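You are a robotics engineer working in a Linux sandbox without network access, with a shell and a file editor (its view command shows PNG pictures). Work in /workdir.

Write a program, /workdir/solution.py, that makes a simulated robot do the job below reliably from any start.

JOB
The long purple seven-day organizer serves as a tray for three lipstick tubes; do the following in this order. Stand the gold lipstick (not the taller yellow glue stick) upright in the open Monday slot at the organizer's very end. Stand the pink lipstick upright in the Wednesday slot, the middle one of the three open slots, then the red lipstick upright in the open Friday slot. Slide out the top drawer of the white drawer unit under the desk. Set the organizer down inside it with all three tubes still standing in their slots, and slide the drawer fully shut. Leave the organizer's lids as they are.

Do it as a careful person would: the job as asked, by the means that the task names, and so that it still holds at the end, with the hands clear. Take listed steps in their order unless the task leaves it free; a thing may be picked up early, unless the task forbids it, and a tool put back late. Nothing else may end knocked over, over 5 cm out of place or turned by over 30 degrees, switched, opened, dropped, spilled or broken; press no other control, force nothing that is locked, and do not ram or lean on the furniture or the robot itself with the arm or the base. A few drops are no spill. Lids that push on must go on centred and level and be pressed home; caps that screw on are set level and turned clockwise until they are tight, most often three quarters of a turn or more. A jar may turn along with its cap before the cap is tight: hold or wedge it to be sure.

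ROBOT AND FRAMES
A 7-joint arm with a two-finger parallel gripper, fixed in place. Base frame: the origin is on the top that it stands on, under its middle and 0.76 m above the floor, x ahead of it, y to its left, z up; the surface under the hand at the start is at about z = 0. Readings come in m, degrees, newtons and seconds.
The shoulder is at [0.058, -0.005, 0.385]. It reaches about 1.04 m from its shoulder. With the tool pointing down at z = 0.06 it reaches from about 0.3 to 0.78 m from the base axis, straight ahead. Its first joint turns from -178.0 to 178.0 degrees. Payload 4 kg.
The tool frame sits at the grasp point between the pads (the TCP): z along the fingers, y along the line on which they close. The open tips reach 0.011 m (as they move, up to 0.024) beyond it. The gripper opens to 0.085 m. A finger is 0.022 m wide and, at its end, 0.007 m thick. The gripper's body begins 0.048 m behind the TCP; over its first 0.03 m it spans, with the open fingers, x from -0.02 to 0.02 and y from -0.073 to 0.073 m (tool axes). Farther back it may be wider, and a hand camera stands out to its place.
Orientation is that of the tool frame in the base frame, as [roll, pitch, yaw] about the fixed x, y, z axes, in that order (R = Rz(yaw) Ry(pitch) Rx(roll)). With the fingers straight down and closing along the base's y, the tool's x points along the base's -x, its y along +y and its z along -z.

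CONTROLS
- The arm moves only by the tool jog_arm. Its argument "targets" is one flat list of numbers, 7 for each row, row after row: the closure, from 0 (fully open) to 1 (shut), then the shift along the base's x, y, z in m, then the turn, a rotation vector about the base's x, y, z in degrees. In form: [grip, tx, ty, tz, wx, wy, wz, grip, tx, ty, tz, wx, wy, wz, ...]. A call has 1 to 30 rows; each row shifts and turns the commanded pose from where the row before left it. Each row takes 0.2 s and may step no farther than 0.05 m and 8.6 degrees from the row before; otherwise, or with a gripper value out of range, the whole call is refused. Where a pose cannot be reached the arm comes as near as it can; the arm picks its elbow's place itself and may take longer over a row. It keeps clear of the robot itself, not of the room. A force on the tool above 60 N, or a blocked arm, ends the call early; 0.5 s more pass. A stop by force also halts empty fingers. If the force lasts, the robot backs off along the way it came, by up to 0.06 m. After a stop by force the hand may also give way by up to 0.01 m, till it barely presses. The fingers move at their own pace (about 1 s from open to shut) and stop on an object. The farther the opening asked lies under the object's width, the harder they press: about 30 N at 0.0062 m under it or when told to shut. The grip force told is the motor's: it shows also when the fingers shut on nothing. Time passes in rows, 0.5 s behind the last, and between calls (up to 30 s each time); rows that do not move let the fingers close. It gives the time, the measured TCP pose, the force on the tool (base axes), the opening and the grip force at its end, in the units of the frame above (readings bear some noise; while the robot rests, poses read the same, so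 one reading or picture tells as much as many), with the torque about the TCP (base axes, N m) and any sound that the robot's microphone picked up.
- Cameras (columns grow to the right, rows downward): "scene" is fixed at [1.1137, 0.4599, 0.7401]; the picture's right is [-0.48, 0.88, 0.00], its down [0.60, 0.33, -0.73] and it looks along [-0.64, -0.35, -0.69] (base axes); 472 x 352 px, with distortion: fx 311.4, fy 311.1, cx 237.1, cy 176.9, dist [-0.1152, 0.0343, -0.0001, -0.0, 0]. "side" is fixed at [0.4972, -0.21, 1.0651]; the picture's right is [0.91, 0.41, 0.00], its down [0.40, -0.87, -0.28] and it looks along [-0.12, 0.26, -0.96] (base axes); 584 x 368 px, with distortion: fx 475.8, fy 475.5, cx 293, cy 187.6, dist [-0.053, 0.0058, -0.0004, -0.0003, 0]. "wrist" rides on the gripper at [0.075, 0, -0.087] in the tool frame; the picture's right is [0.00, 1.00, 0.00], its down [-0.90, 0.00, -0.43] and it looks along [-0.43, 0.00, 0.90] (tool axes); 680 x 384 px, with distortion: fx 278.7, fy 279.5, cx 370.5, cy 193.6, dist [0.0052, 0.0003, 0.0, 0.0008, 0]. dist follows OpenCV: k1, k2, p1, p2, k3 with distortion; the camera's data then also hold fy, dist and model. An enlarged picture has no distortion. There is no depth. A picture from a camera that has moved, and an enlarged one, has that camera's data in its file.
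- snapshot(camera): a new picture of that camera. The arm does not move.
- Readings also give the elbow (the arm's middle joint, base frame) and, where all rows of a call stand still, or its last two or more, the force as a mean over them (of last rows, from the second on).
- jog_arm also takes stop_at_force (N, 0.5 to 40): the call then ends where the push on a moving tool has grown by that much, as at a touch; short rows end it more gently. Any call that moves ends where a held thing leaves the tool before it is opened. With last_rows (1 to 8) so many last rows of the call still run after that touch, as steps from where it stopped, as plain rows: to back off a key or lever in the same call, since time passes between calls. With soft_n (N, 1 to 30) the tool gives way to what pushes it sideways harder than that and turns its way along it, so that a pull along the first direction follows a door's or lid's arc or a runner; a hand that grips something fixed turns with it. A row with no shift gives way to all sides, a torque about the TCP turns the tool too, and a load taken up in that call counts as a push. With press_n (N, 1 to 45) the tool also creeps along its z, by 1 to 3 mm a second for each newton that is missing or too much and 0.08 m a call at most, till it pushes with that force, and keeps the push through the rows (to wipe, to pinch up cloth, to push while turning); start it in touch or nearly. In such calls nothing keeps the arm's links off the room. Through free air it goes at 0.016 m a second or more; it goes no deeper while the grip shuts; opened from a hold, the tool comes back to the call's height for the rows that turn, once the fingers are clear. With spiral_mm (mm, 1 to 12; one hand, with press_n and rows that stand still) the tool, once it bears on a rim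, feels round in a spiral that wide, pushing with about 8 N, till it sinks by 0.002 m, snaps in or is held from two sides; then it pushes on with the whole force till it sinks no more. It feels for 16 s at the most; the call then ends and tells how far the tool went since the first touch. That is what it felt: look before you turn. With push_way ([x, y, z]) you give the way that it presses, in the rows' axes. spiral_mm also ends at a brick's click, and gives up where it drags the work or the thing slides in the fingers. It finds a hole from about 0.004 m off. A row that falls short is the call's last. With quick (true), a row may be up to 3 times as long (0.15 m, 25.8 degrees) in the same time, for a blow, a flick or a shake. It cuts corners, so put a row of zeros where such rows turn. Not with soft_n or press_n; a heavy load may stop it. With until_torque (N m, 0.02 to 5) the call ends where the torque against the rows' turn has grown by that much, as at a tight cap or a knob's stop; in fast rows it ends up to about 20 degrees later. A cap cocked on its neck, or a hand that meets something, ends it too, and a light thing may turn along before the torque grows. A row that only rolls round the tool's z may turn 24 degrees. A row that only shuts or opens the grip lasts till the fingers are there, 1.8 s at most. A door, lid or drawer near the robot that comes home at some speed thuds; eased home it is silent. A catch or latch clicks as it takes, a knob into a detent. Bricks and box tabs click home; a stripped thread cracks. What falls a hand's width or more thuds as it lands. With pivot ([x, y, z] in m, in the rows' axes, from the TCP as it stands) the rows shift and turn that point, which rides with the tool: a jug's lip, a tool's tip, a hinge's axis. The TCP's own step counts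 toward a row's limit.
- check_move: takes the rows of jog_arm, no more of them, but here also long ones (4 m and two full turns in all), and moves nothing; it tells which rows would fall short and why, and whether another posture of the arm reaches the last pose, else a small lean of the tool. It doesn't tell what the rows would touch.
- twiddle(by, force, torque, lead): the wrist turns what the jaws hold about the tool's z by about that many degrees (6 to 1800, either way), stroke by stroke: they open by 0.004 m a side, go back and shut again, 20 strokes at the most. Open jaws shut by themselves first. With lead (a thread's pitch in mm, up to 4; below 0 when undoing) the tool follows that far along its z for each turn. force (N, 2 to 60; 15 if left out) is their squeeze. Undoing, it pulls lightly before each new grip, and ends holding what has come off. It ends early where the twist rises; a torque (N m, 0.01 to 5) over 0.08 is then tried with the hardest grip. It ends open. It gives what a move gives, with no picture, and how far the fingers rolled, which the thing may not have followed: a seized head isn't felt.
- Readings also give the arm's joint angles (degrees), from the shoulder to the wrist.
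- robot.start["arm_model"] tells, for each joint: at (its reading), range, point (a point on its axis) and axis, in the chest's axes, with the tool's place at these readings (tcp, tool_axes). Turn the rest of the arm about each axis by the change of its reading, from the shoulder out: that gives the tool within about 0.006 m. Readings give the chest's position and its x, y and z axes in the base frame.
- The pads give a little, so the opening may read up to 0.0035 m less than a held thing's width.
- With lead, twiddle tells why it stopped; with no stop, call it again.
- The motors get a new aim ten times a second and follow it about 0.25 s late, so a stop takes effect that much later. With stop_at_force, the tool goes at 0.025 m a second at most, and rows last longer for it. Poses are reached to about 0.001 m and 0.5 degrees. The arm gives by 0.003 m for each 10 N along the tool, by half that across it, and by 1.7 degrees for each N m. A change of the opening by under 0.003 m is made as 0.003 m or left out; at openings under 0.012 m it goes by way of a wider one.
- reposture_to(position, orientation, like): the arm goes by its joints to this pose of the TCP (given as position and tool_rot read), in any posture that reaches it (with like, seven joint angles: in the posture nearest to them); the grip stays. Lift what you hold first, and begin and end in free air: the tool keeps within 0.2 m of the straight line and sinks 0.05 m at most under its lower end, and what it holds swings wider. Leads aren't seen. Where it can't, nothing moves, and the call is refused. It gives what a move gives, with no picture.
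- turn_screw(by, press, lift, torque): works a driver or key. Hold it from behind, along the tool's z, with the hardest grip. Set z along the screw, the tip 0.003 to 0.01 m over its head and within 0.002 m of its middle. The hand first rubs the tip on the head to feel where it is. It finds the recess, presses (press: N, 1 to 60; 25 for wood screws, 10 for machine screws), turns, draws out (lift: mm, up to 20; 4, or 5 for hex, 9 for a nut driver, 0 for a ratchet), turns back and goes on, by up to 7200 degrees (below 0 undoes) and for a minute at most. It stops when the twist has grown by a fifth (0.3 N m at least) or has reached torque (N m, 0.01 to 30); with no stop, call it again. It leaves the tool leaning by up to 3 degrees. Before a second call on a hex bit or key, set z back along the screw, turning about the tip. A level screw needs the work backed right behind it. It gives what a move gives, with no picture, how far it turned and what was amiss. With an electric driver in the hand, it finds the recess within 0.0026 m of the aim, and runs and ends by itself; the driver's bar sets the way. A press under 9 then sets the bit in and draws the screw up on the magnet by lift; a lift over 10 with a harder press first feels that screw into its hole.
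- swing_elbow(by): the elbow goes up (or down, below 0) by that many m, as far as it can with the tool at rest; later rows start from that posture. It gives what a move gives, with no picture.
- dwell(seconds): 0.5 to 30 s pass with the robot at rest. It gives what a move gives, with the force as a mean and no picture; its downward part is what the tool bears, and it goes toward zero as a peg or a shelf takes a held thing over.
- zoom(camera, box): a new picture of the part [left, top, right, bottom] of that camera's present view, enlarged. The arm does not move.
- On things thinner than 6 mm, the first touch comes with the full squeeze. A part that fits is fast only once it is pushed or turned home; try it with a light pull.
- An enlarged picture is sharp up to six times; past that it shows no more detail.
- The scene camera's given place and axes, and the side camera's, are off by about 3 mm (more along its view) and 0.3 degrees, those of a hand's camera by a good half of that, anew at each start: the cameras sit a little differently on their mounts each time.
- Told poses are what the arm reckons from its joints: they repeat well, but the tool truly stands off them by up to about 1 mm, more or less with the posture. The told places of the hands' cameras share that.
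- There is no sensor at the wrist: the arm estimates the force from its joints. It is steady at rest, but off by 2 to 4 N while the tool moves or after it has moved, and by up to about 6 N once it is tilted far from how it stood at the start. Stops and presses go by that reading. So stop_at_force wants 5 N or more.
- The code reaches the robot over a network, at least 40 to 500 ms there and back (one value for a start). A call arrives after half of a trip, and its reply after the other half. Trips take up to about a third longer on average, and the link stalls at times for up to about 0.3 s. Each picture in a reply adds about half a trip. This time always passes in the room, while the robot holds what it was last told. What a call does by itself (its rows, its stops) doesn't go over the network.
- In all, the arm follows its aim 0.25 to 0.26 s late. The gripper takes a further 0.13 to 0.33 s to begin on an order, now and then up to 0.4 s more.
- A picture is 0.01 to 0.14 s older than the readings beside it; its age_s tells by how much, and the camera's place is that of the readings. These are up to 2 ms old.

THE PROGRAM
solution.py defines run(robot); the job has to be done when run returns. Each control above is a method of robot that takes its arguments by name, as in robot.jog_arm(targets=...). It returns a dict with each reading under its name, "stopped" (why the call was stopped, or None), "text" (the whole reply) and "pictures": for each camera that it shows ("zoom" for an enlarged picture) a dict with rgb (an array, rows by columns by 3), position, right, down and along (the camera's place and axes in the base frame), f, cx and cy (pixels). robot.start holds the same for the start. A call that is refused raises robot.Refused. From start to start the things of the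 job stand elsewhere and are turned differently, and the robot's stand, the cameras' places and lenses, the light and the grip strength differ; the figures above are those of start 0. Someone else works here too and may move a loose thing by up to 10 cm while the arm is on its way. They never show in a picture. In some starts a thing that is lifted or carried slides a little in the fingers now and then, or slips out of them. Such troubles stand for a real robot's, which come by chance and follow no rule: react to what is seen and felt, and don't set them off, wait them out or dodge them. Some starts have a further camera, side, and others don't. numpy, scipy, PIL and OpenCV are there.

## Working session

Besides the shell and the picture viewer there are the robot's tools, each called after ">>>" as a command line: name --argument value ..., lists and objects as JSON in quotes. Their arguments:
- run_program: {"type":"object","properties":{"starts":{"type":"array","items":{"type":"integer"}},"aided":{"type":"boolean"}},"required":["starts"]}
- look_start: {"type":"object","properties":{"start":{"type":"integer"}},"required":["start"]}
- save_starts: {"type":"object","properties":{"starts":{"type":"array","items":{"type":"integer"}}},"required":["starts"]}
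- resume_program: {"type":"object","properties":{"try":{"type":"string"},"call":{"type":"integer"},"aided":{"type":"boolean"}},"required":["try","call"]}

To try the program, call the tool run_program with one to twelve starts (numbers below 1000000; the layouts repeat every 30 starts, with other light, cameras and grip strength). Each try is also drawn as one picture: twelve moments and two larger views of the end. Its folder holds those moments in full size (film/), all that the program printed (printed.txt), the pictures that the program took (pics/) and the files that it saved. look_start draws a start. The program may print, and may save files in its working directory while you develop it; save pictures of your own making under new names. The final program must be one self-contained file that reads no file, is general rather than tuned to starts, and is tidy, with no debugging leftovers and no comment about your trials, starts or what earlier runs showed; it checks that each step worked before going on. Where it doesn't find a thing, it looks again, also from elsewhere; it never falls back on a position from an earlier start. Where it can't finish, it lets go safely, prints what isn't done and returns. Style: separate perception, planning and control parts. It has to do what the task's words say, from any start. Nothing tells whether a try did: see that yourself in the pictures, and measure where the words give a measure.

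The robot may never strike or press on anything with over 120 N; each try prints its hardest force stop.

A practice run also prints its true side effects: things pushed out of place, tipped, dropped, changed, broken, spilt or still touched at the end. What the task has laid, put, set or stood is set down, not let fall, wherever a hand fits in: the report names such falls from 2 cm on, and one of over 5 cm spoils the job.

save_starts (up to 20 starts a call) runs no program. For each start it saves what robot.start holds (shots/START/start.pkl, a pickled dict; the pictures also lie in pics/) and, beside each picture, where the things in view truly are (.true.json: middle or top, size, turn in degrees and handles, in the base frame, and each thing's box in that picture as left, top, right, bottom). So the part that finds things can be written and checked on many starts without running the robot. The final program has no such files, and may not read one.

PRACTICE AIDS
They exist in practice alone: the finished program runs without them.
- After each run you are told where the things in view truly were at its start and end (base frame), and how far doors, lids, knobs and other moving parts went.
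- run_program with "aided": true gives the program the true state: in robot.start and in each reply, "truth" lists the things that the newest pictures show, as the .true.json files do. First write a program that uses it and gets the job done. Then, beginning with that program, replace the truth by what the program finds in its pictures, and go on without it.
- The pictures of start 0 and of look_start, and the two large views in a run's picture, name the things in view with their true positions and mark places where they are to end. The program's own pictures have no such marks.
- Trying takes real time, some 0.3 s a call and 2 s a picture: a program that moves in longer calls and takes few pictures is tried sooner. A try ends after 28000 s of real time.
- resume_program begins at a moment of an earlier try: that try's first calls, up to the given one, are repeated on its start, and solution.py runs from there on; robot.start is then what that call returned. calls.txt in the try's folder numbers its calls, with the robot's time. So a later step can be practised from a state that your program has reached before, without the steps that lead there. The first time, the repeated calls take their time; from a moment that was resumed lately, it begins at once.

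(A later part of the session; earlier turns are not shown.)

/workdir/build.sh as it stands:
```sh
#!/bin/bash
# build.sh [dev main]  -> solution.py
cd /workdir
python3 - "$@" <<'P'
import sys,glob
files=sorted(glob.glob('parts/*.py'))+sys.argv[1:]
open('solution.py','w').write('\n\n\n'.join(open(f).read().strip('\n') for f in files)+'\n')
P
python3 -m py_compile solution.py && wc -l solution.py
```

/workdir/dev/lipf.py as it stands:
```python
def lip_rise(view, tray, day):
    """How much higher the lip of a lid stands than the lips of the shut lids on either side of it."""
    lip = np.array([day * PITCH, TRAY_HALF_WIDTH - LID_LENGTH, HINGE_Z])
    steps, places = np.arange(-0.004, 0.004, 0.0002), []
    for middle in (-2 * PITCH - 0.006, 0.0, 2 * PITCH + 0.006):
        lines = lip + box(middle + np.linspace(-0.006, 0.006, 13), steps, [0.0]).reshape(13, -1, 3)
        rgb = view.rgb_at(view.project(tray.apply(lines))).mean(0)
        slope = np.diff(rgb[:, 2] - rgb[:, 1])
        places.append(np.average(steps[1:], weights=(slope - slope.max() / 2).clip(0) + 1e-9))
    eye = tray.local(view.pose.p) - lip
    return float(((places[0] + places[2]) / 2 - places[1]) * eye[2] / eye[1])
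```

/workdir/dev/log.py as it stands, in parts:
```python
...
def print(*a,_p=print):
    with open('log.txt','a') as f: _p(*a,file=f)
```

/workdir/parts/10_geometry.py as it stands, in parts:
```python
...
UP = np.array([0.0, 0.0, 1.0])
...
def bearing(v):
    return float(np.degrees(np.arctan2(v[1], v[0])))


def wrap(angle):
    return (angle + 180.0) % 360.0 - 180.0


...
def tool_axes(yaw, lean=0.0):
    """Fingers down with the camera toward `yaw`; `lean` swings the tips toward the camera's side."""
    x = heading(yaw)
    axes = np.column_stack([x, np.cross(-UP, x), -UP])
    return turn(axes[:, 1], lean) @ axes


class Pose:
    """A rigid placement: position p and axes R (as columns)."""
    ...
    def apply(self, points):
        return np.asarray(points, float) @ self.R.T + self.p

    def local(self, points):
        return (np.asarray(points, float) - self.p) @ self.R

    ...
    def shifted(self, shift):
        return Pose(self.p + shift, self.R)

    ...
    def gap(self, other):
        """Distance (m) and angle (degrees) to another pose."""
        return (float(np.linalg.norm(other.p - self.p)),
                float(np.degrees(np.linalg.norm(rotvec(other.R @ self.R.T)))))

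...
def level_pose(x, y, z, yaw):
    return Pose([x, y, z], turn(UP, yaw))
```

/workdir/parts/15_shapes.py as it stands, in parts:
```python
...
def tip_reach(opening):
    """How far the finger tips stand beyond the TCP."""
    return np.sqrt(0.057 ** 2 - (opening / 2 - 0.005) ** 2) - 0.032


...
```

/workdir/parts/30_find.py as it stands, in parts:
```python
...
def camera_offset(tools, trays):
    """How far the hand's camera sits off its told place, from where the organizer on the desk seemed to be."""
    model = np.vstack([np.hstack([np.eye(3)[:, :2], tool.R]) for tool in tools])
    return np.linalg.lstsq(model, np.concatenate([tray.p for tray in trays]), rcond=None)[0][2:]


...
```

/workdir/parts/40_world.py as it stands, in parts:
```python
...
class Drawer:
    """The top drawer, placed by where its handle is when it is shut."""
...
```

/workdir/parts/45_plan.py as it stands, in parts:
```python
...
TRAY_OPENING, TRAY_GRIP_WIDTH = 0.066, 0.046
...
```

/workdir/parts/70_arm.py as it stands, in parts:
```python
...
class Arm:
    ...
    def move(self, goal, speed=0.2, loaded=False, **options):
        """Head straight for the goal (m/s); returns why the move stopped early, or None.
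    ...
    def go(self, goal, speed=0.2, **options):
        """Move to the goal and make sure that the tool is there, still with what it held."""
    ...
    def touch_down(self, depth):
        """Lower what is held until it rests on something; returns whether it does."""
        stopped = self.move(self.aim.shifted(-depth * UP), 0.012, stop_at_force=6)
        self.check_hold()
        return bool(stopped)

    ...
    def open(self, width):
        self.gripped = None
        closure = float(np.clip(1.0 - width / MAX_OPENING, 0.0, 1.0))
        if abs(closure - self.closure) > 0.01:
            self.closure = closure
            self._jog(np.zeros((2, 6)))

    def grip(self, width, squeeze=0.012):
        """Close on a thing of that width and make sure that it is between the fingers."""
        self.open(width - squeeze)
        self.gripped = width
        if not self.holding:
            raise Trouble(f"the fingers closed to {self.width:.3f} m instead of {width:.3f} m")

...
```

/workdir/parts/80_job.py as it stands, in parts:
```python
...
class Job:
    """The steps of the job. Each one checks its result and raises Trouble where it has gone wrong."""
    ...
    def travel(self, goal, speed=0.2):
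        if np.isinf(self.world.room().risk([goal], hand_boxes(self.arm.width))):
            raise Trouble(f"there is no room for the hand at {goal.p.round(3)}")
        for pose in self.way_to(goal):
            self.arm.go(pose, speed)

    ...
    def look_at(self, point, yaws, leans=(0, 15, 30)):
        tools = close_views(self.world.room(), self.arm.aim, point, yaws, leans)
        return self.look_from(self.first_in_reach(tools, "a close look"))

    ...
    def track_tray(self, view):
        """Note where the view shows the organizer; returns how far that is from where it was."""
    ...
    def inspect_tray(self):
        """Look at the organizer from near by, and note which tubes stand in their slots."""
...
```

```bash
cd /workdir && cat parts/80_job.py
```

```text
# ------------------------------------------------------------------ control: the job

HAND_OVER, WIDE_OPEN = 0.145, 0.3


class Job:
    """The steps of the job. Each one checks its result and raises Trouble where it has gone wrong."""

    def __init__(self, robot):
        self.arm = Arm(robot)
        self.eye = Eye(robot, self.arm)
        self.world = World()
        self.done = False

    # -- getting about

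    def way_to(self, goal):
        return route(self.world.room(), self.arm.aim, goal, hand_boxes(self.arm.width, self.world.load()))

    def travel(self, goal, speed=0.2):
        if np.isinf(self.world.room().risk([goal], hand_boxes(self.arm.width))):
            raise Trouble(f"there is no room for the hand at {goal.p.round(3)}")
        for pose in self.way_to(goal):
            self.arm.go(pose, speed)

    def straighten(self):
        """Swing the empty hand away from the stand's post, lift it high up and give the arm its plain posture."""
        arm = self.arm
        for home, joints in home_poses(arm.aim.p):
            swung = level_pose(0, 0, max(0.0, 0.25 - arm.aim.p[2]), bearing(home.p) - bearing(arm.aim.p)) @ arm.aim
            for goal in (swung, Pose(home.p, swung.R)):
                for pose in self.way_to(goal):
                    arm.move(pose)
            if arm.reposture(home, joints):
                return
        raise Trouble("the arm finds no way into its plain posture")

    def look_from(self, tool):
        self.travel(tool)
        return self.eye.look()

    def first_in_reach(self, tools, purpose, hover=0.0):
        """The first of the poses that the arm can get to, by way of a stop `hover` above it."""
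        for tool in tools[:20]:
            if self.arm.reaches(*self.way_to(tool.shifted(hover * UP)), tool):
                return tool
        raise Trouble(f"there is no clear way to {purpose}")

    def look_at(self, point, yaws, leans=(0, 15, 30)):
        tools = close_views(self.world.room(), self.arm.aim, point, yaws, leans)
        return self.look_from(self.first_in_reach(tools, "a close look"))

    # -- keeping track of the things

    def places_to_search(self):
        world = self.world
        if world.tray:
            yield world.tray.p
        if world.drawer:
            yield world.drawer.at(0, -0.15, 0)
        for view in self.eye.fixed_views():
            tray = find_tray(view, world.levels())
            if tray:
                yield tray.p
        for way in (20, 45, 0):
            yield 0.55 * heading(way)

    def survey(self):
        """Look from high up, at one place after another, until the organizer, the edge and the tubes are known."""
        world, found, all_views = self.world, None, []
        for focus in self.places_to_search():
            self.straighten()
            self.arm.open(0.02)
            views = [self.look_from(tool) for tool in lookouts(focus)]
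            all_views += views
            found = next(filter(None, (find_tray(view, world.levels(), world.tray) for view in views)), found)
            world.tray = found or world.tray
            world.edge = world.edge or find_desk_edge(views, focus)
            for colour in world.waiting():
                tube, before = find_tube(views, colour, world.levels(), found), world.loose.get(colour)
                if tube and not (before and np.linalg.norm(tube_middle(tube) - tube_middle(before)) < 0.02):
                    world.loose[colour] = tube
            if found and world.edge and len(world.tubes()) == len(SLOTS):
                break
        else:
            raise Trouble("not all of the things are in sight")
        known = placed(TRAY, found) + [piece for tube in world.tubes().values() for piece in placed(TUBE, tube)]
        world.clutter = find_clutter(all_views + list(self.eye.fixed_views()), found.p, known, world.edge)
        for colour, tube in list(world.loose.items()):
            world.note_tube(colour, tube)
            if colour in world.loose and not world.stands_free(tube):
                self.inspect_tube(colour)

    def track_tray(self, view):
        """Note where the view shows the organizer; returns how far that is from where it was."""
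        world = self.world
        tray = find_tray(view, world.levels(), world.tray)
        if tray is None:
            raise Trouble("the organizer is not where it was")
        distance, angle = world.tray.gap(tray)
        world.tray = tray
        return distance + np.radians(angle) * TRAY_HALF_LENGTH

    def calibrate(self):
        """Measure the hand camera's offset by seeing the organizer from two sides."""
        tools, trays = [], []
        for side in (50, -50):
            self.track_tray(self.look_at(self.world.tray.p, [bearing(self.world.tray.p) + side]))
            tools.append(self.arm.pose)
            trays.append(self.world.tray)
        offset = camera_offset(tools, trays)
        if np.any(np.abs(offset) > [0.007, 0.006, 0.012]):
            raise Trouble("the organizer was not at the same place in two views")
        self.eye.offset, self.eye.calibrated = offset, True
        self.world.tray = trays[-1].shifted(-tools[-1].R @ offset)

    def inspect_tray(self):
        """Look at the organizer from near by, and note which tubes stand in their slots."""
        world = self.world
        for _ in range(3):
            view = self.look_at(world.tray.p, (world.tray.yaw + 90, world.tray.yaw - 90))
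            if self.track_tray(view) < 0.03:
                break
        for colour in [colour for colour in SLOTS if colour not in world.loose]:
            tube = tube_in_slot(view, world.tray, colour)
            if tube:
                world.note_tube(colour, tube)
            elif colour in world.seated:
                self.inspect_tube(colour)
        return view

    def inspect_tube(self, colour):
        """Measure a tube that may lie or lean from two sides, and tell its cap from its foot."""
        world, views = self.world, []
        middle = tube_middle(world.tubes()[colour])
        for side in (50, -50):
            view = self.look_at(middle - 0.03 * UP, bearing(middle) + side + np.array([0, 20, -20]), (0, 30))
            views.append(self.eye.zoom(view, middle, 0.13))
        tube = find_tube(views, colour, world.levels(), world.tray)
        if tube is None:
            world.forget_tube(colour)
            raise Trouble(f"the {colour} tube is not where it was")
        tube = fit(views, TUBE, tube, colour, (0.003, 0.003, 0.003, 5, 5, 0), reach=0.003)
        world.note_tube(colour, cap_first(views[-1], tube, colour) if tube.tilt > 50 else tube)

    # -- the tubes

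    def hover_over_tube(self, colour):
        """Bring the open hand over the tube, following it if it has been moved; returns the gripping pose."""
        world = self.world
        for _ in range(4):
            tube = world.loose[colour]
            openings = dict(tube_grips(world, colour))
            tool = self.first_in_reach(list(openings), f"the {colour} tube", 0.06)
            self.arm.open(openings[tool])
            seen = follow_tube(self.look_from(tool.shifted(0.06 * UP)), colour, tube)
            if seen is None:
                break
            world.loose[colour] = seen
            if seen.gap(tube)[0] < 0.007:
                return tool.shifted(seen.p - tube.p)
        world.forget_tube(colour)
        raise Trouble(f"the {colour} tube is not where it was")

    def take_tube(self, colour):
        arm, world = self.arm, self.world
        tool = self.hover_over_tube(colour)
        tube = world.loose.pop(colour)
        arm.go(tool.shifted(0.05 * UP), 0.05)
        arm.go(tool, 0.025, stop_at_force=8)
        arm.grip(2 * TUBE_RADIUS, TUBE_SQUEEZE)
        world.held, world.grip = colour, arm.pose.inverse() @ tube
        world.grip.p[1] = 0.0
        arm.go(tool.shifted(0.04 * UP), 0.06)
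        self.look_at_hold()

    def look_at_hold(self):
        """See whether the load has shifted between the fingers; returns the view."""
        view, tool, world = self.eye.look(), self.arm.pose, self.world
        expected = tool @ world.grip
        seen = held_tray(view, expected) if world.held == "tray" else held_tube(view, tool, world.held, expected)
        world.grip = tool.inverse() @ seen
        return view

    def release_tube(self):
        """Let go of the tube and wipe the pads down along it. Returns False, holding it again, if it clings."""
        arm, world = self.arm, self.world
        rest = arm.pose @ world.grip
        arm.open(RELEASE_OPENING)
        arm.move(arm.aim.shifted(-0.004 * UP), 0.012, stop_at_force=6)
        arm.go(arm.aim.shifted(0.035 * UP), 0.04)
        if tube_clings(self.eye.look(), arm.pose, arm.width, world.held, world.grip, rest):
            arm.grip(2 * TUBE_RADIUS, TUBE_SQUEEZE)
            return False
        world.held = None
        arm.go(arm.aim.shifted(0.035 * UP), 0.06)
        return True

    def set_tube_aside(self):
        """Put the held tube on a free part of the desk."""
        arm, world = self.arm, self.world
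        tool = self.first_in_reach(aside_poses(world.room(), world.edge, arm.aim, world.grip), "a free place", 0.04)
        self.travel(tool.shifted(0.04 * UP), 0.12)
        self.look_at_hold()
        colour, tube = world.held, arm.aim @ world.grip
        if tube.tilt < 50:
            arm.go(standing(arm.aim, world.grip, tube.p * [1, 1, 0] + 0.02 * UP), 0.05)
        arm.touch_down(0.05)
        tube = arm.pose @ world.grip
        if not self.release_tube():
            raise Trouble(f"the {colour} tube clings to a finger")
        world.loose[colour] = Pose(tube.p * [1, 1, 0]) if tube.tilt < 50 else tube

    def hover_over_slot(self, day):
        """Carry the held tube over its slot, following the organizer if it has been moved."""
        arm, world = self.arm, self.world
        for _ in range(4):
            tools = slot_poses(world.room(), arm.aim, world.grip, world.tray, day)
            tool = self.first_in_reach(tools, "the slot", 0.09)
            self.travel(tool.shifted(0.09 * UP), 0.12)
            if self.track_tray(self.look_at_hold()) < 0.01:
                arm.go(standing(arm.aim, world.grip, slot_floor(world.tray, day) + 0.035 * UP), 0.06)
                if self.track_tray(self.look_at_hold()) < 0.006:
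                    return
        raise Trouble("the organizer does not stay in one place")

    def insert_tube(self, colour):
        arm, world, day = self.arm, self.world, SLOTS[colour]
        for _ in range(3):
            self.hover_over_slot(day)
            arm.go(standing(arm.aim, world.grip, slot_floor(world.tray, day) + 0.024 * UP), 0.03)
            touched = arm.touch_down(0.05)
            self.track_tray(self.eye.look())
            tube = arm.pose @ world.grip
            if touched and foot_in_slot(world.tray, colour, tube) and self.release_tube():
                world.note_tube(colour, Pose(tube.p))
                return
            arm.go(arm.aim.shifted(0.05 * UP), 0.05)
        raise Trouble(f"the {colour} tube does not go into its slot")

    def seat_tube(self, colour):
        """Stand a tube in its slot, or on the desk first if it needs a better grip or its turn has not come."""
        world = self.world
        world.unseat(colour)
        self.take_tube(colour)
        if world.strays() or colour != world.waiting()[0] or not is_firm_grip(world.grip):
            self.set_tube_aside()
            self.straighten()
            return
        self.insert_tube(colour)
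        self.inspect_tray()
        if colour not in world.seated:
            raise Trouble(f"the {colour} tube is not standing in its slot")

    # -- the drawer

    def look_at_drawer(self, drawer, out):
        return self.look_from(drawer_view(self.world.room(), self.arm.width, drawer, out))

    def find_drawer(self):
        world = self.world
        self.arm.open(MAX_OPENING)
        for tool in front_views(world.edge, world.tray.p):
            views = [self.look_from(tool)]
            handle = find_top_handle(views[0], world.edge)
            if handle:
                views.append(self.look_at_drawer(Drawer(handle), 0.1))
                for reach in (0.01, 0.004):
                    handle = fit(views, HANDLE, handle, "brass", (0.01, 0.01, 0.01, 0, 0, 2), reach)
                if drawer_travel(views[1], handle) is not None:
                    world.drawer = Drawer(handle)
                    return
        raise Trouble("the top drawer's handle is not in sight")

    def read_drawer(self):
        drawer = self.world.drawer
        for out in (0.08, 0.0):
            pulled = drawer_travel(self.look_at_drawer(drawer, out), drawer.shut)
            if pulled is not None:
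                drawer.pulled = pulled
                return
        raise Trouble("the top drawer's handle is not in sight")

    def slide_drawer(self, way_in, width, target):
        """Grip the drawer and slide it until it stands out by `target`; the last bit home goes by feel."""
        arm, drawer = self.arm, self.world.drawer
        far, near, grip = way_in(drawer)
        begin, way = drawer.pulled, np.sign(target - drawer.pulled)
        arm.open(width + 0.02)
        self.travel(far)
        arm.go(near, 0.12)
        try:
            arm.go(grip, 0.025, stop_at_force=8)
            arm.grip(width)
            start = arm.pose.p
            for speed in (0.05, 0.03):
                left = way * (max(target, 0.015) - drawer.pulled)
                if left > 0.003:
                    arm.move(arm.aim.shifted(way * left * drawer.out), speed, loaded=True)
                    arm.check_hold()
                    drawer.pulled = begin + (arm.pose.p - start) @ drawer.out
            if target == 0:
                arm.move(arm.aim.shifted(-0.06 * drawer.out), 0.012, loaded=True, stop_at_force=12)
                drawer.pulled = begin + (arm.pose.p - start) @ drawer.out
        finally:
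            arm.move(arm.pose, 0.05)
            arm.open(width + 0.02)
            for pose, speed in zip(way_in(drawer)[1::-1], (0.05, 0.12)):
                arm.move(pose, speed)
        self.read_drawer()

    def open_drawer(self):
        """Start the drawer by its handle, then take it by its rim, which stays within reach."""
        if self.world.drawer is None:
            self.find_drawer()
        drawer = self.world.drawer
        if drawer.pulled < HAND_OVER - 0.02:
            self.slide_drawer(handle_grip, 2 * HANDLE_RADIUS, HAND_OVER)
        if HAND_OVER - 0.02 <= drawer.pulled < WIDE_OPEN - 0.02:
            self.slide_drawer(rim_grip, FRONT_THICKNESS, WIDE_OPEN)
        if drawer.pulled < WIDE_OPEN - 0.02:
            raise Trouble("the drawer has not come out far enough")

    def close_drawer(self):
        drawer = self.world.drawer
        if drawer.pulled > HAND_OVER + 0.01:
            self.slide_drawer(rim_grip, FRONT_THICKNESS, HAND_OVER - 0.01)
        if drawer.pulled <= HAND_OVER + 0.01:
            self.slide_drawer(handle_grip, 2 * HANDLE_RADIUS, 0.0)
        if drawer.pulled > 0.003:
            raise Trouble("the drawer is not shut")

    # -- the organizer

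    def tray_is_in_order(self):
        """Check the tubes, and press the Thursday lid shut again if the fingers have lifted it."""
        arm, world = self.arm, self.world
        for presses in range(3):
            view = self.inspect_tray()
            if len(world.seated) < len(SLOTS):
                return False
            if presses == 2 or lid_angle([view], world.tray, THURSDAY, world.tubes().values()) < 7:
                return True
            above, *sweep = lid_press(world.tray)
            arm.open(TRAY_OPENING)
            self.travel(above)
            for pose, force in zip(sweep, (6, 6, 20)):
                if arm.move(pose, 0.015, loaded=True, stop_at_force=force):
                    break
            arm.move(arm.aim.shifted(0.085 * UP), 0.05)

    def find_spot(self):
        drawer = self.world.drawer
        view = self.look_at_drawer(drawer, -0.17)
        spots = ranked((20 * (1 - bareness(view, spot)) + 0.1 * k, spot) for k, spot in enumerate(drawer_spots(drawer)))
        if bareness(view, spots[0]) < 0.85:
            raise Trouble("there is no free place in the drawer")
        return spots[0]

    def take_tray(self):
        arm, world = self.arm, self.world
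        arm.open(TRAY_OPENING)
        for _ in range(4):
            tool = self.first_in_reach(tray_grips(world.room("tray"), world.tray), "the organizer", 0.09)
            if self.track_tray(self.look_from(tool.shifted(0.09 * UP))) < 0.006:
                break
        else:
            raise Trouble("the organizer does not stay in one place")
        tool = min(tray_grips(world.room("tray"), world.tray), key=lambda pose: pose.gap(tool)[1])
        arm.go(tool.shifted(0.085 * UP), 0.05)
        arm.go(tool, 0.025, stop_at_force=8)
        arm.grip(TRAY_GRIP_WIDTH)
        world.held, world.grip = "tray", arm.pose.inverse() @ world.tray
        arm.go(tool.shifted(0.03 * UP), 0.04)
        self.look_at_hold()
        sag, tip = (tool @ world.grip).gap(world.tray)
        if sag > 0.007 or tip > 6:
            raise Trouble("the organizer has slid in the fingers")

    def set_tray_down(self, spot):
        """Carry the held organizer to a place, either end first, and stand it there."""
        arm, world = self.arm, self.world
        ways = [spot.nudged([0, 0, 0.03, 0, 0, flip]) for flip in (0, 180)]
        above = min(ways, key=lambda pose: abs((pose @ world.grip.inverse()).roll))
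        self.travel(above @ world.grip.inverse(), 0.08)
        self.look_at_hold()
        if (arm.pose @ world.grip).tilt > 3:
            arm.go(above @ world.grip.inverse(), 0.03)
        if not arm.touch_down(0.05):
            raise Trouble("the organizer found nothing to stand on")
        tray = arm.pose @ world.grip
        world.tray, world.held = level_pose(*tray.p[:2], spot.p[2], tray.yaw), None
        arm.open(TRAY_OPENING)
        arm.go(arm.aim.shifted(0.1 * UP), 0.06)

    # -- the whole

    def step(self):
        """Do what is next."""
        world = self.world
        if world.edge is None or len(world.tubes()) < len(SLOTS):
            self.survey()
        elif not self.eye.calibrated:
            self.calibrate()
        elif world.waiting():
            self.seat_tube(next_tube(world))
        elif not world.stowed:
            self.open_drawer()
            spot = self.find_spot()
            self.straighten()
            if self.tray_is_in_order():
                self.take_tray()
                self.set_tray_down(spot)
        elif world.drawer.pulled < WIDE_OPEN - 0.02 or self.tray_is_in_order():
            self.close_drawer()
            self.done = True

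    def let_go(self):
        """Put down what the hand still holds, open it and lift it clear."""
        arm, world = self.arm, self.world
        arm.wait(1.0)
        if arm.holding:
            try:
                if world.held == "tray":
                    self.set_tray_down(world.tray)
                else:
                    self.set_tube_aside()
            except Trouble:
                if arm.holding:
                    arm.move(arm.aim.shifted(-0.3 * UP), 0.025, stop_at_force=6)
        opening = max(arm.width, (arm.gripped or 0.0) + 0.016)
        world.held = None
        arm.open(opening)
        arm.move(Pose([*arm.aim.p[:2], max(arm.aim.p[2], 0.16)], arm.aim.R), 0.06)

    def recover(self):
        self.let_go()
        if self.world.drawer:
            self.read_drawer()
        self.straighten()
        if self.world.tray and not (self.world.stowed and self.world.drawer.pulled < WIDE_OPEN - 0.02):
            try:
                self.inspect_tray()
            except Trouble:
                self.survey()

    def undone(self):
        world = self.world
        steps = [f"standing the {colour} tube in its slot" for colour in world.waiting()]
        steps += [] if world.tray and world.stowed else ["putting the organizer in the drawer"]
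        return ", ".join(steps + ["shutting the drawer on it"])


def run(robot):
    job, troubles, upset = Job(robot), 0, False
    for _ in range(40):
        try:
            if upset:
                job.recover()
            else:
                job.step()
            upset = False
        except (Trouble, robot.Refused) as trouble:
            print(f"Trouble: {trouble}")
            troubles, upset = troubles + 1, True
        if job.done:
            print("The job is done.")
            return
        if troubles > 10:
            break
    job.let_go()
    print(f"Not done: {job.undone()}.")
```

```bash
cd /workdir && cat parts/00_head.py parts/05_const.py parts/45_plan.py
```

```text
"""Stand three lipsticks in a pill organizer and put the organizer away in the top drawer."""

import itertools

import cv2
import numpy as np
from scipy import ndimage
from scipy.optimize import least_squares
from scipy.spatial import cKDTree
from scipy.spatial.transform import Rotation
# ------------------------------------------------------------------ the robot and the things (metres, degrees)

MAX_OPENING, FINGER_WIDTH = 0.085, 0.022
CAMERA_PLACE = np.array([0.075, 0.0, -0.087])
SHOULDER_OUT, SHOULDER_Z, WRIST_TO_TCP = 0.058, 0.385, 0.31
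WRIST_NEAREST, WRIST_FARTHEST = 0.26, 0.725
FLOOR_Z = -0.76

TUBE_LENGTH, TUBE_RADIUS = 0.075, 0.0108
FOOT_LENGTH, FOOT_RADIUS = 0.029, 0.0103

# Organizer frame: origin under its middle, x from Monday to Sunday, y toward the hinges.
TRAY_HALF_LENGTH, TRAY_HALF_WIDTH, TRAY_HEIGHT = 0.108, 0.02, 0.02
PITCH, SLOT_FLOOR = 0.031, 0.004
HINGE_Z, LID_LENGTH, LID_WIDTH, LID_OPEN = 0.021, 0.046, 0.0293, 125.0
SLOTS = {"gold": -3, "pink": -1, "red": 1}
THURSDAY = 0

# Handle frame: origin in the middle of the bar, x along it, y the way the drawer slides out.
HANDLE_SPAN, HANDLE_RADIUS, HANDLE_STANDOFF, HANDLE_BEND = 0.12, 0.005, 0.034, 0.011
FRONT_THICKNESS, RIM_Z, DRAWER_FLOOR_Z, DRAWER_HALF_WIDTH = 0.0255, 0.074, -0.068, 0.235

# Soft bands of log(red / green) and log(blue / green): zero, full, full, zero.
COLOURS = {
    "purple": ((0.22, 0.32, 0.75, 0.9), (0.12, 0.28, 1.0, 1.2)),
    "pink": ((0.18, 0.26, 0.56, 0.68), (-0.27, -0.15, 0.18, 0.3)),
    "red": ((0.5, 0.68, 9.0, 10.0), (-0.62, -0.46, 0.35, 0.5)),
    "gold": ((0.0, 0.08, 0.48, 0.58), (-1.25, -1.05, -0.64, -0.48)),
    "brass": ((0.05, 0.12, 0.55, 0.7), (-2.5, -2.0, -0.58, -0.38)),
    "wood": ((0.05, 0.1, 0.4, 0.48), (-0.62, -0.52, -0.22, -0.14)),
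    "white": ((-0.12, -0.06, 0.15, 0.21), (-0.32, -0.24, 0.08, 0.15)),
}
# ------------------------------------------------------------------ planning: poses and routes

# Where to grip a tube, best first: how far from its foot, and where on the pads (across and along them).
GRIP_PLACES = [(height, across, out) for across, out in ((0, 0.012), (0, 0.018), (0.007, 0.014), (-0.007, 0.014))
               for height in (0.046, 0.056, 0.037, 0.064, 0.028)]
TUBE_OPENINGS, RELEASE_OPENING, TUBE_SQUEEZE = (0.05, 0.04, 0.033, 0.029), 0.034, 0.008
TRAY_OPENING, TRAY_GRIP_WIDTH = 0.066, 0.046


def strain(tool):
    """How awkward a pose is for the arm; infinite out of its range."""
    wrist = tool.apply([0, 0, -WRIST_TO_TCP])
    span = np.hypot(np.hypot(*wrist[:2]) - SHOULDER_OUT, wrist[2] - SHOULDER_Z)
    spare = min(span - WRIST_NEAREST, WRIST_FARTHEST - span)
    if spare < 0 or abs(tool.roll) > 145:
        return np.inf
    return 50 * max(0.0, 0.025 - spare) + (tool.roll / 130) ** 4


def ranked(options):
    """The plans of (cost, plan) pairs that can be done, cheapest first."""
    return [plan for cost, plan in sorted(options, key=lambda option: option[0]) if np.isfinite(cost)]


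def descent(tool):
    return [tool.shifted(height * UP) for height in (0.0, 0.015, 0.035, 0.06)]


def between(here, goal, share):
    """A pose on the straight way; the hand turns the way round that keeps the last joint in range."""
    spin = goal.roll - here.roll + wrap(bearing(goal.p) - bearing(here.p))
    part = here.toward(Pose(goal.p, turn(UP, -spin) @ goal.R), share)
    return Pose(part.p, turn(UP, share * spin) @ part.R)


def route(room, here, goal, boxes):
    """Waypoints up, across and down, crossing as low as leaves room to spare."""
    options = []
    for z in max(here.p[2], goal.p[2]) + np.arange(0.0, 0.45, 0.02):
        first, second = (Pose([*pose.p[:2], z], pose.R) for pose in (here, goal))
        distance, angle = first.gap(second)
        shares = np.linspace(0, 1, 3 + int(distance / 0.02 + angle / 10))
        risk = room.risk([between(first, second, share) for share in shares], boxes, margin=0.025)
        corners = [corner for corner, end in ((first, here), (second, goal)) if z > end.p[2] + 0.003]
        options.append((risk + 25 * z, corners + [goal]))
        if risk == 0 or z > 0.3:
            break
    return min(reversed(options), key=lambda option: option[0])[1]


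def home_poses(near):
    """Poses high in the air, clear of the stand's post, each with mid-range joint angles that reach it."""
    nearest = float(np.clip(bearing(near), -40.0, 60.0))
    return [(Pose(0.5 * heading(way) + 0.35 * UP, tool_axes(way)), [way, 23.0, 0.0, 86.0, 0.0, 71.0, 0.0])
            for way in (nearest, nearest / 2, 20.0)]


def camera_at(eye, yaw, lean=0.0):
    """The tool pose that puts the hand's camera at a point."""
    axes = tool_axes(yaw, lean)
    return Pose(eye - axes @ CAMERA_PLACE, axes)


def lookouts(focus):
    """Tool poses high over the desk, far enough apart to tell depth."""
    way, radius = bearing(focus), np.clip(np.hypot(*focus[:2]), 0.55, 0.7)
    return [camera_at((radius + ahead) * heading(way) + aside * heading(way + 90) + 0.45 * UP, way, 20.0)
            for ahead, aside in ((-0.04, 0.1), (-0.06, -0.1), (-0.24, 0.0))]


def close_views(room, here, point, yaws, leans):
    """Tool poses that show a point from near by, best first. With a lean of 15 the camera is right over it."""
    options = []
    for yaw, lean, height in itertools.product(yaws, leans, (0.24, 0.28)):
        tool = camera_at(point + (0.065 - 0.005 * lean) * heading(yaw) + height * UP, yaw, lean)
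        effort = lean / 15 + 25 * height + abs(tool.roll - here.roll) / 120 + strain(tool)
        options.append((effort + room.risk([tool], hand_boxes(MAX_OPENING)), tool))
    return ranked(options)


def tube_grip(room, tube, angle, swing, place=GRIP_PLACES[0]):
    """The tool pose that grips a tube from its cap's end, turned about its axis and swung away from it."""
    axis, (height, across, out) = tube.R[:, 2], place
    y = turn(axis, angle) @ tube.R[:, 1]
    z = turn(y, swing) @ -axis
    axes = np.column_stack([np.cross(y, z), y, z])
    tool = Pose(tube.apply([0, 0, height]) - axes @ [across, 0, out], axes)
    tips = tool.apply(box((-FINGER_WIDTH / 2, FINGER_WIDTH / 2), (-0.025, 0.025), [tip_reach(2 * TUBE_RADIUS)]))
    return tool.shifted(max(0.0, room.ground(tool.p) + 0.002 - tips[:, 2].min()) * UP)


def tube_grips(world, colour):
    """(tool pose, opening) pairs for a tube, best first. Those that can go on to its slot are preferred."""
    room, tube, slot = world.room(colour), world.tubes()[colour], slot_floor(world.tray, SLOTS[colour])
    swings = (0, 15, -15, 30, -30, 45, -45, 60, -60, 75, -75, 90, -90)
    options = []
    for choice, place in enumerate(GRIP_PLACES):
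        if min([cost for cost, _ in options], default=np.inf) < 3 + choice:
            break
        for angle, swing in itertools.product(range(0, 360, 15), swings):
            tool = tube_grip(room, tube, angle, swing, place)
            skew = abs(tool.R[2, 1])
            if skew > 0.4 or tool.tilt < (130 if tube.tilt > 50 else 145):
                continue
            at_slot = Pose(slot + 0.1 * UP, tool_axes(bearing(slot), abs(swing)))
            cost = strain(tool) + min(strain(at_slot), 8.0) + abs(swing) / 15 + (swing / 45) ** 4
            cost += 30 * max(0.0, skew - 0.15) + (3 + 0.5 * choice) * (choice > 0)
            cost += room.risk([tool], hand_boxes(2 * TUBE_RADIUS), margin=0.003)
            for rank, opening in enumerate(TUBE_OPENINGS if np.isfinite(cost) else ()):
                risk = room.risk(descent(tool), hand_boxes(opening))
                options.append((cost + 0.4 * rank + risk, (tool, opening)))
                if risk == 0:
                    break
    return ranked(options)


def next_tube(world):
    """The tube to move next. One that has fallen on the organizer goes first, or a seated one that hems it in."""
    strays, tubes = world.strays(), world.tubes()
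    if not strays:
        return world.waiting()[0]
    neighbours = sorted(world.seated, key=lambda colour: tubes[colour].gap(tubes[strays[0]])[0])
    return next((colour for colour in strays + neighbours if tube_grips(world, colour)), strays[0])


def slant_cost(room, tube):
    """How hard it is to take a lying tube at half a right angle, from where it can be stood up."""
    tube = Pose(tube.p, axes_along(tube.R[:, 2]))
    tools = [tube_grip(room, tube, angle, swing) for angle in (0, 180) for swing in (45, -45)]
    costs = [strain(tool.shifted(0.06 * UP)) + strain(tool) + room.risk([tool], hand_boxes(TUBE_OPENINGS[1]), 0.025)
             for tool in tools if tool.tilt > 90]
    return min(costs + [20.0])


def is_firm_grip(grip):
    """Whether a tube sits deep and straight enough in the fingers to be stood between the open lids."""
    return grip.tilt > 143 and grip.apply([0, 0, TUBE_LENGTH])[2] < -0.005


def standing(tool, grip, foot):
    """The tool pose that holds the tube upright with its foot at a point; `grip` is the tube in the tool frame."""
    tube = tool @ grip
    return Pose(foot, tube.R if tube.tilt < 7 else turn_onto(tube.R[:, 2], UP) @ tube.R) @ grip.inverse()


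def set_downs(room, tool, point, dislike):
    """(cost, tool pose) for each turn of a releasing pose about the upright through a point."""
    tools = [Pose(point, turn(UP, angle)) @ tool.shifted(-point) for angle in range(0, 360, 15)]
    return [(strain(tool) + dislike(tool) + room.risk(descent(tool), hand_boxes(RELEASE_OPENING)), tool)
            for tool in tools if np.isfinite(strain(tool))]


def slot_poses(room, tool, grip, tray, day):
    """Ways to stand the held tube in a slot. The camera sees the organizer best from a long side."""
    foot = slot_floor(tray, day)
    return ranked(set_downs(room, standing(tool, grip, foot), foot, lambda pose: 2 * abs(pose.R[:, 0] @ tray.R[:, 0])))


def free_spots(room, edge, near):
    """A few places on the desk's top with much free space around them."""
    steps = np.arange(-0.3, 0.301, 0.03)
    spots = near * [1, 1, 0] + box(steps, steps, [0.0])
    spots = spots[(edge.local(spots)[:, 1] < -0.08) & (abs(np.linalg.norm(spots, axis=1) - 0.53) < 0.15)]
    space = cKDTree(np.vstack([room.solid, room.clutter])).query(spots + 0.02 * UP)[0]
    costs = np.linalg.norm(spots - near * [1, 1, 0], axis=1) - 6 * np.minimum(space, 0.09)
    return spots[np.argsort(np.where(space > 0.03, costs, np.inf))[:6]]


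def aside_poses(room, edge, tool, grip):
    """Ways to put the held tube on the desk for a better grip: standing, or else lying within easy reach."""
    tube, stand, lay = tool @ grip, [], []
    for spot in free_spots(room, edge, tool.p):
        stand += set_downs(room, standing(tool, grip, spot), spot, lambda pose: 0.0)
        if tube.tilt > 50:
            level = Pose(spot + TUBE_RADIUS * UP, turn_onto(tube.R[:, 2], tube.R[:, 2] * [1, 1, 0]) @ tube.R)
            flat = level.nudged([0, 0, -TUBE_LENGTH / 2, 0, 0, 0]) @ grip.inverse()
            lay += set_downs(room, flat.shifted(0.002 * UP), spot, lambda pose: slant_cost(room, pose @ grip))
    return ranked(stand)[:10] + ranked(lay)[:10]


def tray_grips(room, tray):
    """Tool poses that straddle the organizer at its middle, between two tubes and two open lids."""
    tools = [Pose(tray.apply([0, -0.002, 0.024]), tool_axes(tray.yaw + flip)) for flip in (0, 180)]
    return ranked((strain(tool) + abs(tool.roll) / 90 + room.risk(descent(tool), hand_boxes(TRAY_OPENING)), tool)
                  for tool in tools)


def lid_press(tray):
    """Waypoints on which one open finger's tip sweeps the Thursday lid down and presses it into its catch."""
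    axes = tool_axes(min((tray.yaw, tray.yaw + 180), key=lambda yaw: abs(wrap(yaw - bearing(tray.p)))))
    return [Pose(tray.apply([0, y + TRAY_OPENING / 2, z + tip_reach(TRAY_OPENING)]), axes)
            for y, z in ((-0.005, 0.1), (-0.005, 0.064), (-0.009, 0.05), (-0.009, 0.013))]


def front_views(edge, near):
    """Tool poses that look back at what is under the desk's edge."""
    foot = edge.apply([edge.local(near)[0], 0.2, 0.24])
    tools = [camera_at(foot + step * along_edge(edge), bearing(edge.R[:, 1])) for step in (0.0, -0.1, 0.1, -0.25)]
    return [tool for tool in tools if np.isfinite(strain(tool))]


def drawer_view(room, opening, drawer, out):
    """The tool pose that looks down `out` in front of the handle, from higher up where things are in the way."""
    eyes = [drawer.at(-0.12, out + 0.4 * rise, 0.28 + rise) for rise in np.arange(0.0, 0.13, 0.02)]
    tools = [camera_at(eye, bearing(drawer.along), 30.0) for eye in eyes]
    return min(tools, key=lambda tool: room.risk([tool], hand_boxes(opening), margin=0.025))


def handle_grip(drawer):
    """The way in to the handle, ending at the grip; the hand slants along the desk to stay in reach."""
    z = -np.cos(np.radians(44)) * drawer.out - np.sin(np.radians(44)) * UP
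    y = np.cross(z, drawer.along)
    axes = turn(y, 54) @ np.column_stack([drawer.along, y, z])
    grip = Pose(drawer.at(-0.025, 0, 0) - 0.008 * axes[:, 2], axes)
    near = grip.shifted(-0.06 * z - 0.02 * drawer.along)
    return near.shifted(0.13 * UP + 0.05 * drawer.out - 0.04 * drawer.along), near, grip


def rim_grip(drawer):
    """The way in to the upper rim of the drawer's front, ending at the grip."""
    point = drawer.at(-0.13, -HANDLE_STANDOFF - FRONT_THICKNESS / 2, RIM_Z - 0.002)
    grip = Pose(point, tool_axes(bearing(drawer.along), 20.0))
    return grip.shifted(0.12 * UP + 0.03 * drawer.out), grip.shifted(0.04 * UP), grip


def drawer_spots(drawer):
    """Poses for the organizer on the open drawer's floor, best first."""
    return [Pose(drawer.at(along, out, DRAWER_FLOOR_Z), turn(UP, bearing(drawer.along)))
            for along in (-0.1, -0.05, 0.0, 0.05) for out in (-0.175, -0.155)]
```

```bash
cd /workdir && cat parts/70_arm.py && grep -n "def \|^class " parts/30_find.py && sed -n '/^def lid_angle/,/^def [a-k,m-z]/p' parts/30_find.py && cat parts/15_shapes.py
```

```text
# ------------------------------------------------------------------ control: the arm and the cameras

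class Trouble(Exception):
    """A step did not work out."""


def rows_through(poses):
    """Shifts and turns from each pose to the next."""
    return np.array([np.r_[b.p - a.p, np.degrees(rotvec(b.R @ a.R.T))] for a, b in zip(poses, poses[1:])])


class Arm:
    """Moves the tool along eased straight lines and keeps the latest reading."""

    def __init__(self, robot):
        self.robot = robot
        self.reading = robot.start
        self.closure = 1.0 - min(self.width / MAX_OPENING, 1.0)
        self.gripped = None
        self.aim = self.pose

    @property
    def pose(self):
        axes = Rotation.from_euler("xyz", self.reading["tool_rot"], degrees=True).as_matrix()
        return Pose(self.reading["position"], axes)

    @property
    def width(self):
        return self.reading["gripper_width"]

    @property
    def holding(self):
        return bool(self.gripped and abs(self.width - self.gripped) < 0.004 and self.reading["finger_force"] > 6)

    def _targets(self, rows):
        return [float(value) for row in rows for value in (self.closure, *row)]

    def _jog(self, rows, **options):
        """Run the rows; returns why they stopped early, or None."""
        for part in np.array_split(rows, int(np.ceil(len(rows) / 30))):
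            self.reading = self.robot.jog_arm(targets=self._targets(part), **options)
            if self.reading["stopped"]:
                break
        return self.reading["stopped"]

    def reaches(self, *goals):
        legs = zip((self.aim,) + goals, goals)
        poses = [self.aim] + [between(a, b, share) for a, b in legs for share in (0.25, 0.5, 0.75, 1.0)]
        return "fall short" not in self.robot.check_move(targets=self._targets(rows_through(poses)))["text"]

    def move(self, goal, speed=0.2, loaded=False, **options):
        """Head straight for the goal (m/s); returns why the move stopped early, or None.

        A loaded arm lags behind its aim, so the aim is kept for the next move.
        """
        steps = rows_through([between(self.aim, goal, share) for share in np.linspace(0, 1, 5)])
        seconds = 4 * max(np.linalg.norm(steps[:, :3], axis=1).max() / speed,
                          np.linalg.norm(steps[:, 3:], axis=1).max() / min(38.0, 300 * speed))
        count = int(np.ceil(seconds / 0.2)) + (2 if seconds > 0.2 else 1)
        paces = np.minimum(np.minimum(np.arange(count) + 1, count - np.arange(count)), 3) / 3
        if paces.sum() < seconds / 0.2:
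            paces = np.insert(paces, count // 2, 1.0)
        shares = np.r_[0, np.cumsum(paces)] / paces.sum()
        stopped = self._jog(rows_through([between(self.aim, goal, share) for share in shares]), **options)
        self.aim = goal if loaded and not stopped else self.pose
        return stopped

    def go(self, goal, speed=0.2, **options):
        """Move to the goal and make sure that the tool is there, still with what it held."""
        distance, angle = self.aim.gap(goal)
        stopped = (distance > 0.0007 or angle > 0.5) and self.move(goal, speed, **options)
        self.check_hold()
        distance, angle = self.pose.gap(goal)
        if stopped or distance > 0.006 or angle > 3:
            raise Trouble(f"the hand did not get to {goal.p.round(3)}: {stopped or 'it fell short'}")

    def touch_down(self, depth):
        """Lower what is held until it rests on something; returns whether it does."""
        stopped = self.move(self.aim.shifted(-depth * UP), 0.012, stop_at_force=6)
        self.check_hold()
        return bool(stopped)

    def check_hold(self):
        if self.gripped and not self.holding:
            raise Trouble("the fingers have lost what they held")

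    def reposture(self, goal, joints):
        """Go to a pose by the joints, into the posture nearest to the given one; returns whether there is a way."""
        orientation = Rotation.from_matrix(goal.R).as_euler("xyz", degrees=True).tolist()
        try:
            self.reading = self.robot.reposture_to(position=goal.p.tolist(), orientation=orientation, like=joints)
        except self.robot.Refused:
            return False
        self.aim = self.pose
        return True

    def open(self, width):
        self.gripped = None
        closure = float(np.clip(1.0 - width / MAX_OPENING, 0.0, 1.0))
        if abs(closure - self.closure) > 0.01:
            self.closure = closure
            self._jog(np.zeros((2, 6)))

    def grip(self, width, squeeze=0.012):
        """Close on a thing of that width and make sure that it is between the fingers."""
        self.open(width - squeeze)
        self.gripped = width
        if not self.holding:
            raise Trouble(f"the fingers closed to {self.width:.3f} m instead of {width:.3f} m")

    def wait(self, seconds):
        self.reading = self.robot.dwell(seconds=seconds)


class Eye:
    """Takes pictures, and corrects the place of the hand's camera once that has been measured."""

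    def __init__(self, robot, arm):
        self.robot, self.arm = robot, arm
        self.offset = np.zeros(3)
        self.calibrated = False

    def _from_hand(self, reply):
        (picture,), tool = reply["pictures"].values(), self.arm.pose
        return View(dict(picture, position=picture["position"] - tool.R @ self.offset), (tool, self.arm.width))

    def look(self):
        return self._from_hand(self.robot.snapshot(camera="wrist"))

    def zoom(self, view, point, size):
        """An enlarged picture of `size` metres around a point of the present view."""
        half = min(size / view.pixel_size(point) / 2, view.height / 2 - 1)
        u, v = np.clip(view.project(point), half, [view.width - half - 1, view.height - half - 1])
        corners = [int(pixel) for pixel in (u - half, v - half, u + half, v + half)]
        return self._from_hand(self.robot.zoom(camera="wrist", box=corners))

    def fixed_views(self):
        for camera in sorted(self.robot.start["pictures"].keys() - {"wrist"}):
            yield View(self.robot.snapshot(camera=camera)["pictures"][camera])
3:def blobs(mask, least):
10:def before_tray(view):
16:def tray_overlap(view, tray, hidden):
24:def find_tray(view, levels, expected=None):
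46:def held_tray(view, expected):
55:def camera_offset(tools, trays):
61:def lid_angle(views, tray, day, tubes):
78:def tube_pose(middle, axis):
82:def tube_middle(tube):
86:def tube_votes(view, colour, middles, axes):
102:def best_tube_guesses(views, colour, middles, axes, count):
113:def colour_seeds(view, colour):
118:def resting_guesses(view, colour, levels, tray):
132:def leaning_guesses(views, colour, levels, tray):
148:def tube_score(views, tube, colour):
158:def tube_in_slot(view, tray, colour):
169:def find_tube(views, colour, levels, tray):
179:def follow_tube(view, colour, expected):
191:def cap_first(view, tube, colour):
210:def slide_scores(view, colour, tube, side, slides):
218:    def seen(offsets):
221:    def edge(pixels, across=(0, 1.8)):
225:    def match(pixels):
235:def held_tube(view, tool, colour, expected):
251:def tube_clings(view, tool, opening, colour, grip, rest):
259:def likeness(a, b):
264:    def mean(values):
272:def find_desk_edge(views, around):
278:    def seen(k, points):
298:def find_top_handle(view, edge):
316:def drawer_travel(view, shut):
325:def bareness(view, spot):
333:def find_clutter(views, around, known, edge):
def lid_angle(views, tray, day, tubes):
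    """How far the shut lid of a day has come open, judged by its edges."""
    angles = np.arange(0.0, 70.0, 2.5)
    scores = np.where(angles == 0, 0.05, 0.0) * len(views)
    for view in views:
        hidden = view.fingers | view.silhouette([piece for tube in tubes for piece in placed(TUBE, tube)], 2)
        scores += [edge_support(view, [lid_piece(day, angle)], tray, hidden) for angle in angles]
    return float(angles[np.argmax(scores)])


# ------------------------------------------------------------------ perception: the tubes

# The ways in which a tube may rest: the freedom that it has then, and how unlikely that way is.
STANDING, LYING = ((0.005, 0.005, 0, 0, 0, 0), 0.0), ((0, 0.008, 0.008, 10, 0, 0), 0.0)
SLUMPED, LEANING = ((0.004, 0.004, 0.003, 8, 8, 0), 0.05), ((0.006, 0.006, 0.006, 12, 12, 0), 0.1)


def tube_pose(middle, axis):
# ------------------------------------------------------------------ shapes, as lists of convex pieces

def box(xs, ys, zs):
    return np.array(list(itertools.product(xs, ys, zs)), float)


def rod(start, end, radius, sides=24, bevel=0.001):
    axes = axes_along(np.subtract(end, start))
    angles = np.linspace(0, 2 * np.pi, sides, endpoint=False)
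    ring = np.outer(np.cos(angles), axes[:, 0]) + np.outer(np.sin(angles), axes[:, 1])
    inset = bevel * axes[:, 2]
    return np.vstack([(radius - bevel) * ring + start, radius * ring + start + inset,
                      (radius - bevel) * ring + end, radius * ring + end - inset])


def placed(shape, pose):
    return [pose.apply(piece) for piece in shape]


def dotted(corners, spacing=0.005):
    """Points that fill a box."""
    edges = corners[[4, 2, 1]] - corners[0]
    return corners[0] + box(*(np.linspace(0, 1, int(np.linalg.norm(edge) / spacing) + 2) for edge in edges)) @ edges


def lid_piece(day, angle):
    """The lid of a day (-3 is Monday), swung open by `angle`."""
    hinge = Pose([day * PITCH, TRAY_HALF_WIDTH, HINGE_Z], turn([-1, 0, 0], angle))
    return hinge.apply(box((-LID_WIDTH / 2, LID_WIDTH / 2), (-LID_LENGTH, 0), (-0.0008, 0.0018)))


def handle_shape():
    bend = [(HANDLE_SPAN / 2 - HANDLE_BEND * (1 - np.sin(a)), -HANDLE_BEND * (1 - np.cos(a)), 0)
            for a in np.linspace(0, np.pi / 2, 3)]
    right = np.array(bend + [(HANDLE_SPAN / 2, -HANDLE_STANDOFF, 0)])
    spine = np.vstack([right[::-1] * [-1, 1, 1], right])
    return [rod(a, b, HANDLE_RADIUS, 12, 0.0) for a, b in zip(spine, spine[1:])]


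def tip_reach(opening):
    """How far the finger tips stand beyond the TCP."""
    return np.sqrt(0.057 ** 2 - (opening / 2 - 0.005) ** 2) - 0.032


def finger_boxes(opening):
    """Both fingers with their linkage, as (x, y, z) ranges in the tool frame."""
    half, tip = opening / 2, tip_reach(opening)
    right = [((-0.011, 0.011), (half, half + 0.008), (tip - 0.018, tip)),
             ((-0.011, 0.011), (half, half + 0.014), (tip - 0.036, tip - 0.018)),
             ((-0.014, 0.014), (half, half + 0.026), (tip - 0.046, tip - 0.036)),
             ((-0.02, 0.02), (min(half, 0.02), half + 0.034), (-0.05, tip - 0.046)),
             ((-0.02, 0.02), (0.012, max(half + 0.034, 0.06)), (-0.078, -0.048))]
    return right + [(x, (-y[1], -y[0]), z) for x, y, z in right]


HAND_BOXES = [((-0.02, 0.02), (-0.04, 0.04), (-0.078, -0.062)),
              ((-0.038, 0.038), (-0.062, 0.062), (-0.1, -0.078)),
              ((-0.046, 0.046), (-0.046, 0.046), (-0.35, -0.1)),
              ((0.0, 0.097), (-0.018, 0.018), (-0.12, -0.074)),
              ((0.0, 0.085), (-0.048, 0.048), (-0.2, -0.135))]
TUBE = [rod((0, 0, 0), (0, 0, FOOT_LENGTH), FOOT_RADIUS),
        rod((0, 0, FOOT_LENGTH), (0, 0, TUBE_LENGTH), TUBE_RADIUS)]
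TUBE_TOP = [rod((0, 0, TUBE_LENGTH - 0.002), (0, 0, TUBE_LENGTH), TUBE_RADIUS)]
TRAY_BODY = box((-TRAY_HALF_LENGTH, TRAY_HALF_LENGTH), (-TRAY_HALF_WIDTH, TRAY_HALF_WIDTH), (0, TRAY_HEIGHT))
TRAY = [TRAY_BODY] + [lid_piece(day, LID_OPEN * (day in SLOTS.values())) for day in range(-3, 4)]
HANDLE = handle_shape()
TUBE_POINTS = np.vstack([rod((0, 0, z), (0, 0, z + 0.005), TUBE_RADIUS, 12, 0.0)[::2] for z in np.linspace(0, 0.07, 8)])
TRAY_POINTS = np.vstack([dotted(piece) for piece in TRAY])


def slot_floor(tray, day):
    return tray.apply([day * PITCH, 0, SLOT_FLOOR])


def foot_in_slot(tray, colour, tube):
    offset = tray.local(tube.p) - [SLOTS[colour] * PITCH, 0, SLOT_FLOOR]
    return bool(np.all(np.abs(offset) < [0.007, 0.011, 0.009]))
```

```bash
cd /workdir && cat > dev/e10.py <<'E'
PRESS_OPENING = 0.04
def lid_press(tray):
    axes = tool_axes(min((tray.yaw, tray.yaw + 180), key=lambda yaw: abs(wrap(yaw - bearing(tray.p)))))
    return [Pose(tray.apply([0, y + PRESS_OPENING / 2, z + tip_reach(PRESS_OPENING)]), axes)
            for y, z in ((-0.005, 0.1), (-0.005, 0.064), (-0.009, 0.05), (-0.009, 0.024), (-0.004, 0.008))]
def run(robot):
    job=Job(robot); w=job.world; arm=job.arm
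    def truth():
        T=robot.snapshot(camera='wrist').get('truth',[])
        return T,([t['now'] for t in T if 'thursday' in t['name']],[(t['centre'],t['tilt']) for t in T if t['name']=='pill organizer'])
    def show(n): r=arm.reading; print(n,w.tray.local(arm.pose.p).round(4),r['ft_force'],r['gripper_width'],'STOP' if r['stopped'] else '',[l for l in r['text'].split('\n') if 'heard' in l] or '',truth()[1])
    T,_=truth(); t=[t for t in T if t['name']=='pill organizer'][0]; d=[t for t in T+robot.snapshot(camera='scene')['truth'] if t['name']=='desk top drawer'][0]
    w.tray=level_pose(*t['centre'][:2],t['centre'][2]-0.01,t['yaw'])
    ax=np.array(d['axis']); h=level_pose(*(np.array(d['handles'][0])-d['now']*ax),bearing(ax)-90)
    w.drawer=Drawer(h); w.drawer.pulled=d['now']; w.edge=Pose((h.p-0.02*ax)*[1,1,0],h.R)
    if arm.pose.gap(w.tray)[0]<0.04:
        arm.grip(TRAY_GRIP_WIDTH); arm.go(arm.aim.shifted(0.03*UP),0.04); arm.touch_down(0.05); arm.open(TRAY_OPENING); arm.go(arm.aim.shifted(0.1*UP),0.06)
    def looks():
        tools,trays=[],[]
        for side in (90,-90):
            v=job.look_at(w.tray.p,[w.tray.yaw+side]); job.track_tray(v); tools.append(arm.pose); trays.append(w.tray)
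        return tools,trays
    tools,trays=looks(); off=camera_offset(tools,trays); print(off); job.eye.offset=off*[1,1,0]
    v=job.inspect_tray(); show('start'); print('rise',lip_rise(v,w.tray,0))
    for force in (15,22,30):
        above,*sweep=lid_press(w.tray)
        arm.open(PRESS_OPENING); job.travel(above)
        for pose,f in zip(sweep,(6,6,force,force)):
            s=arm.move(pose,0.015,loaded=True,stop_at_force=f); show('  leg')
            if s: break
        show(f'press {force}')
        arm.move(arm.aim.shifted(0.085*UP),0.05); show('up')
        v=job.inspect_tray(); r=lip_rise(v,w.tray,0); print('rise',r)
        if r<0.0018: break
E
./build.sh dev/lipf.py dev/e10.py dev/wrap.py
```

```text
1868 solution.py
```

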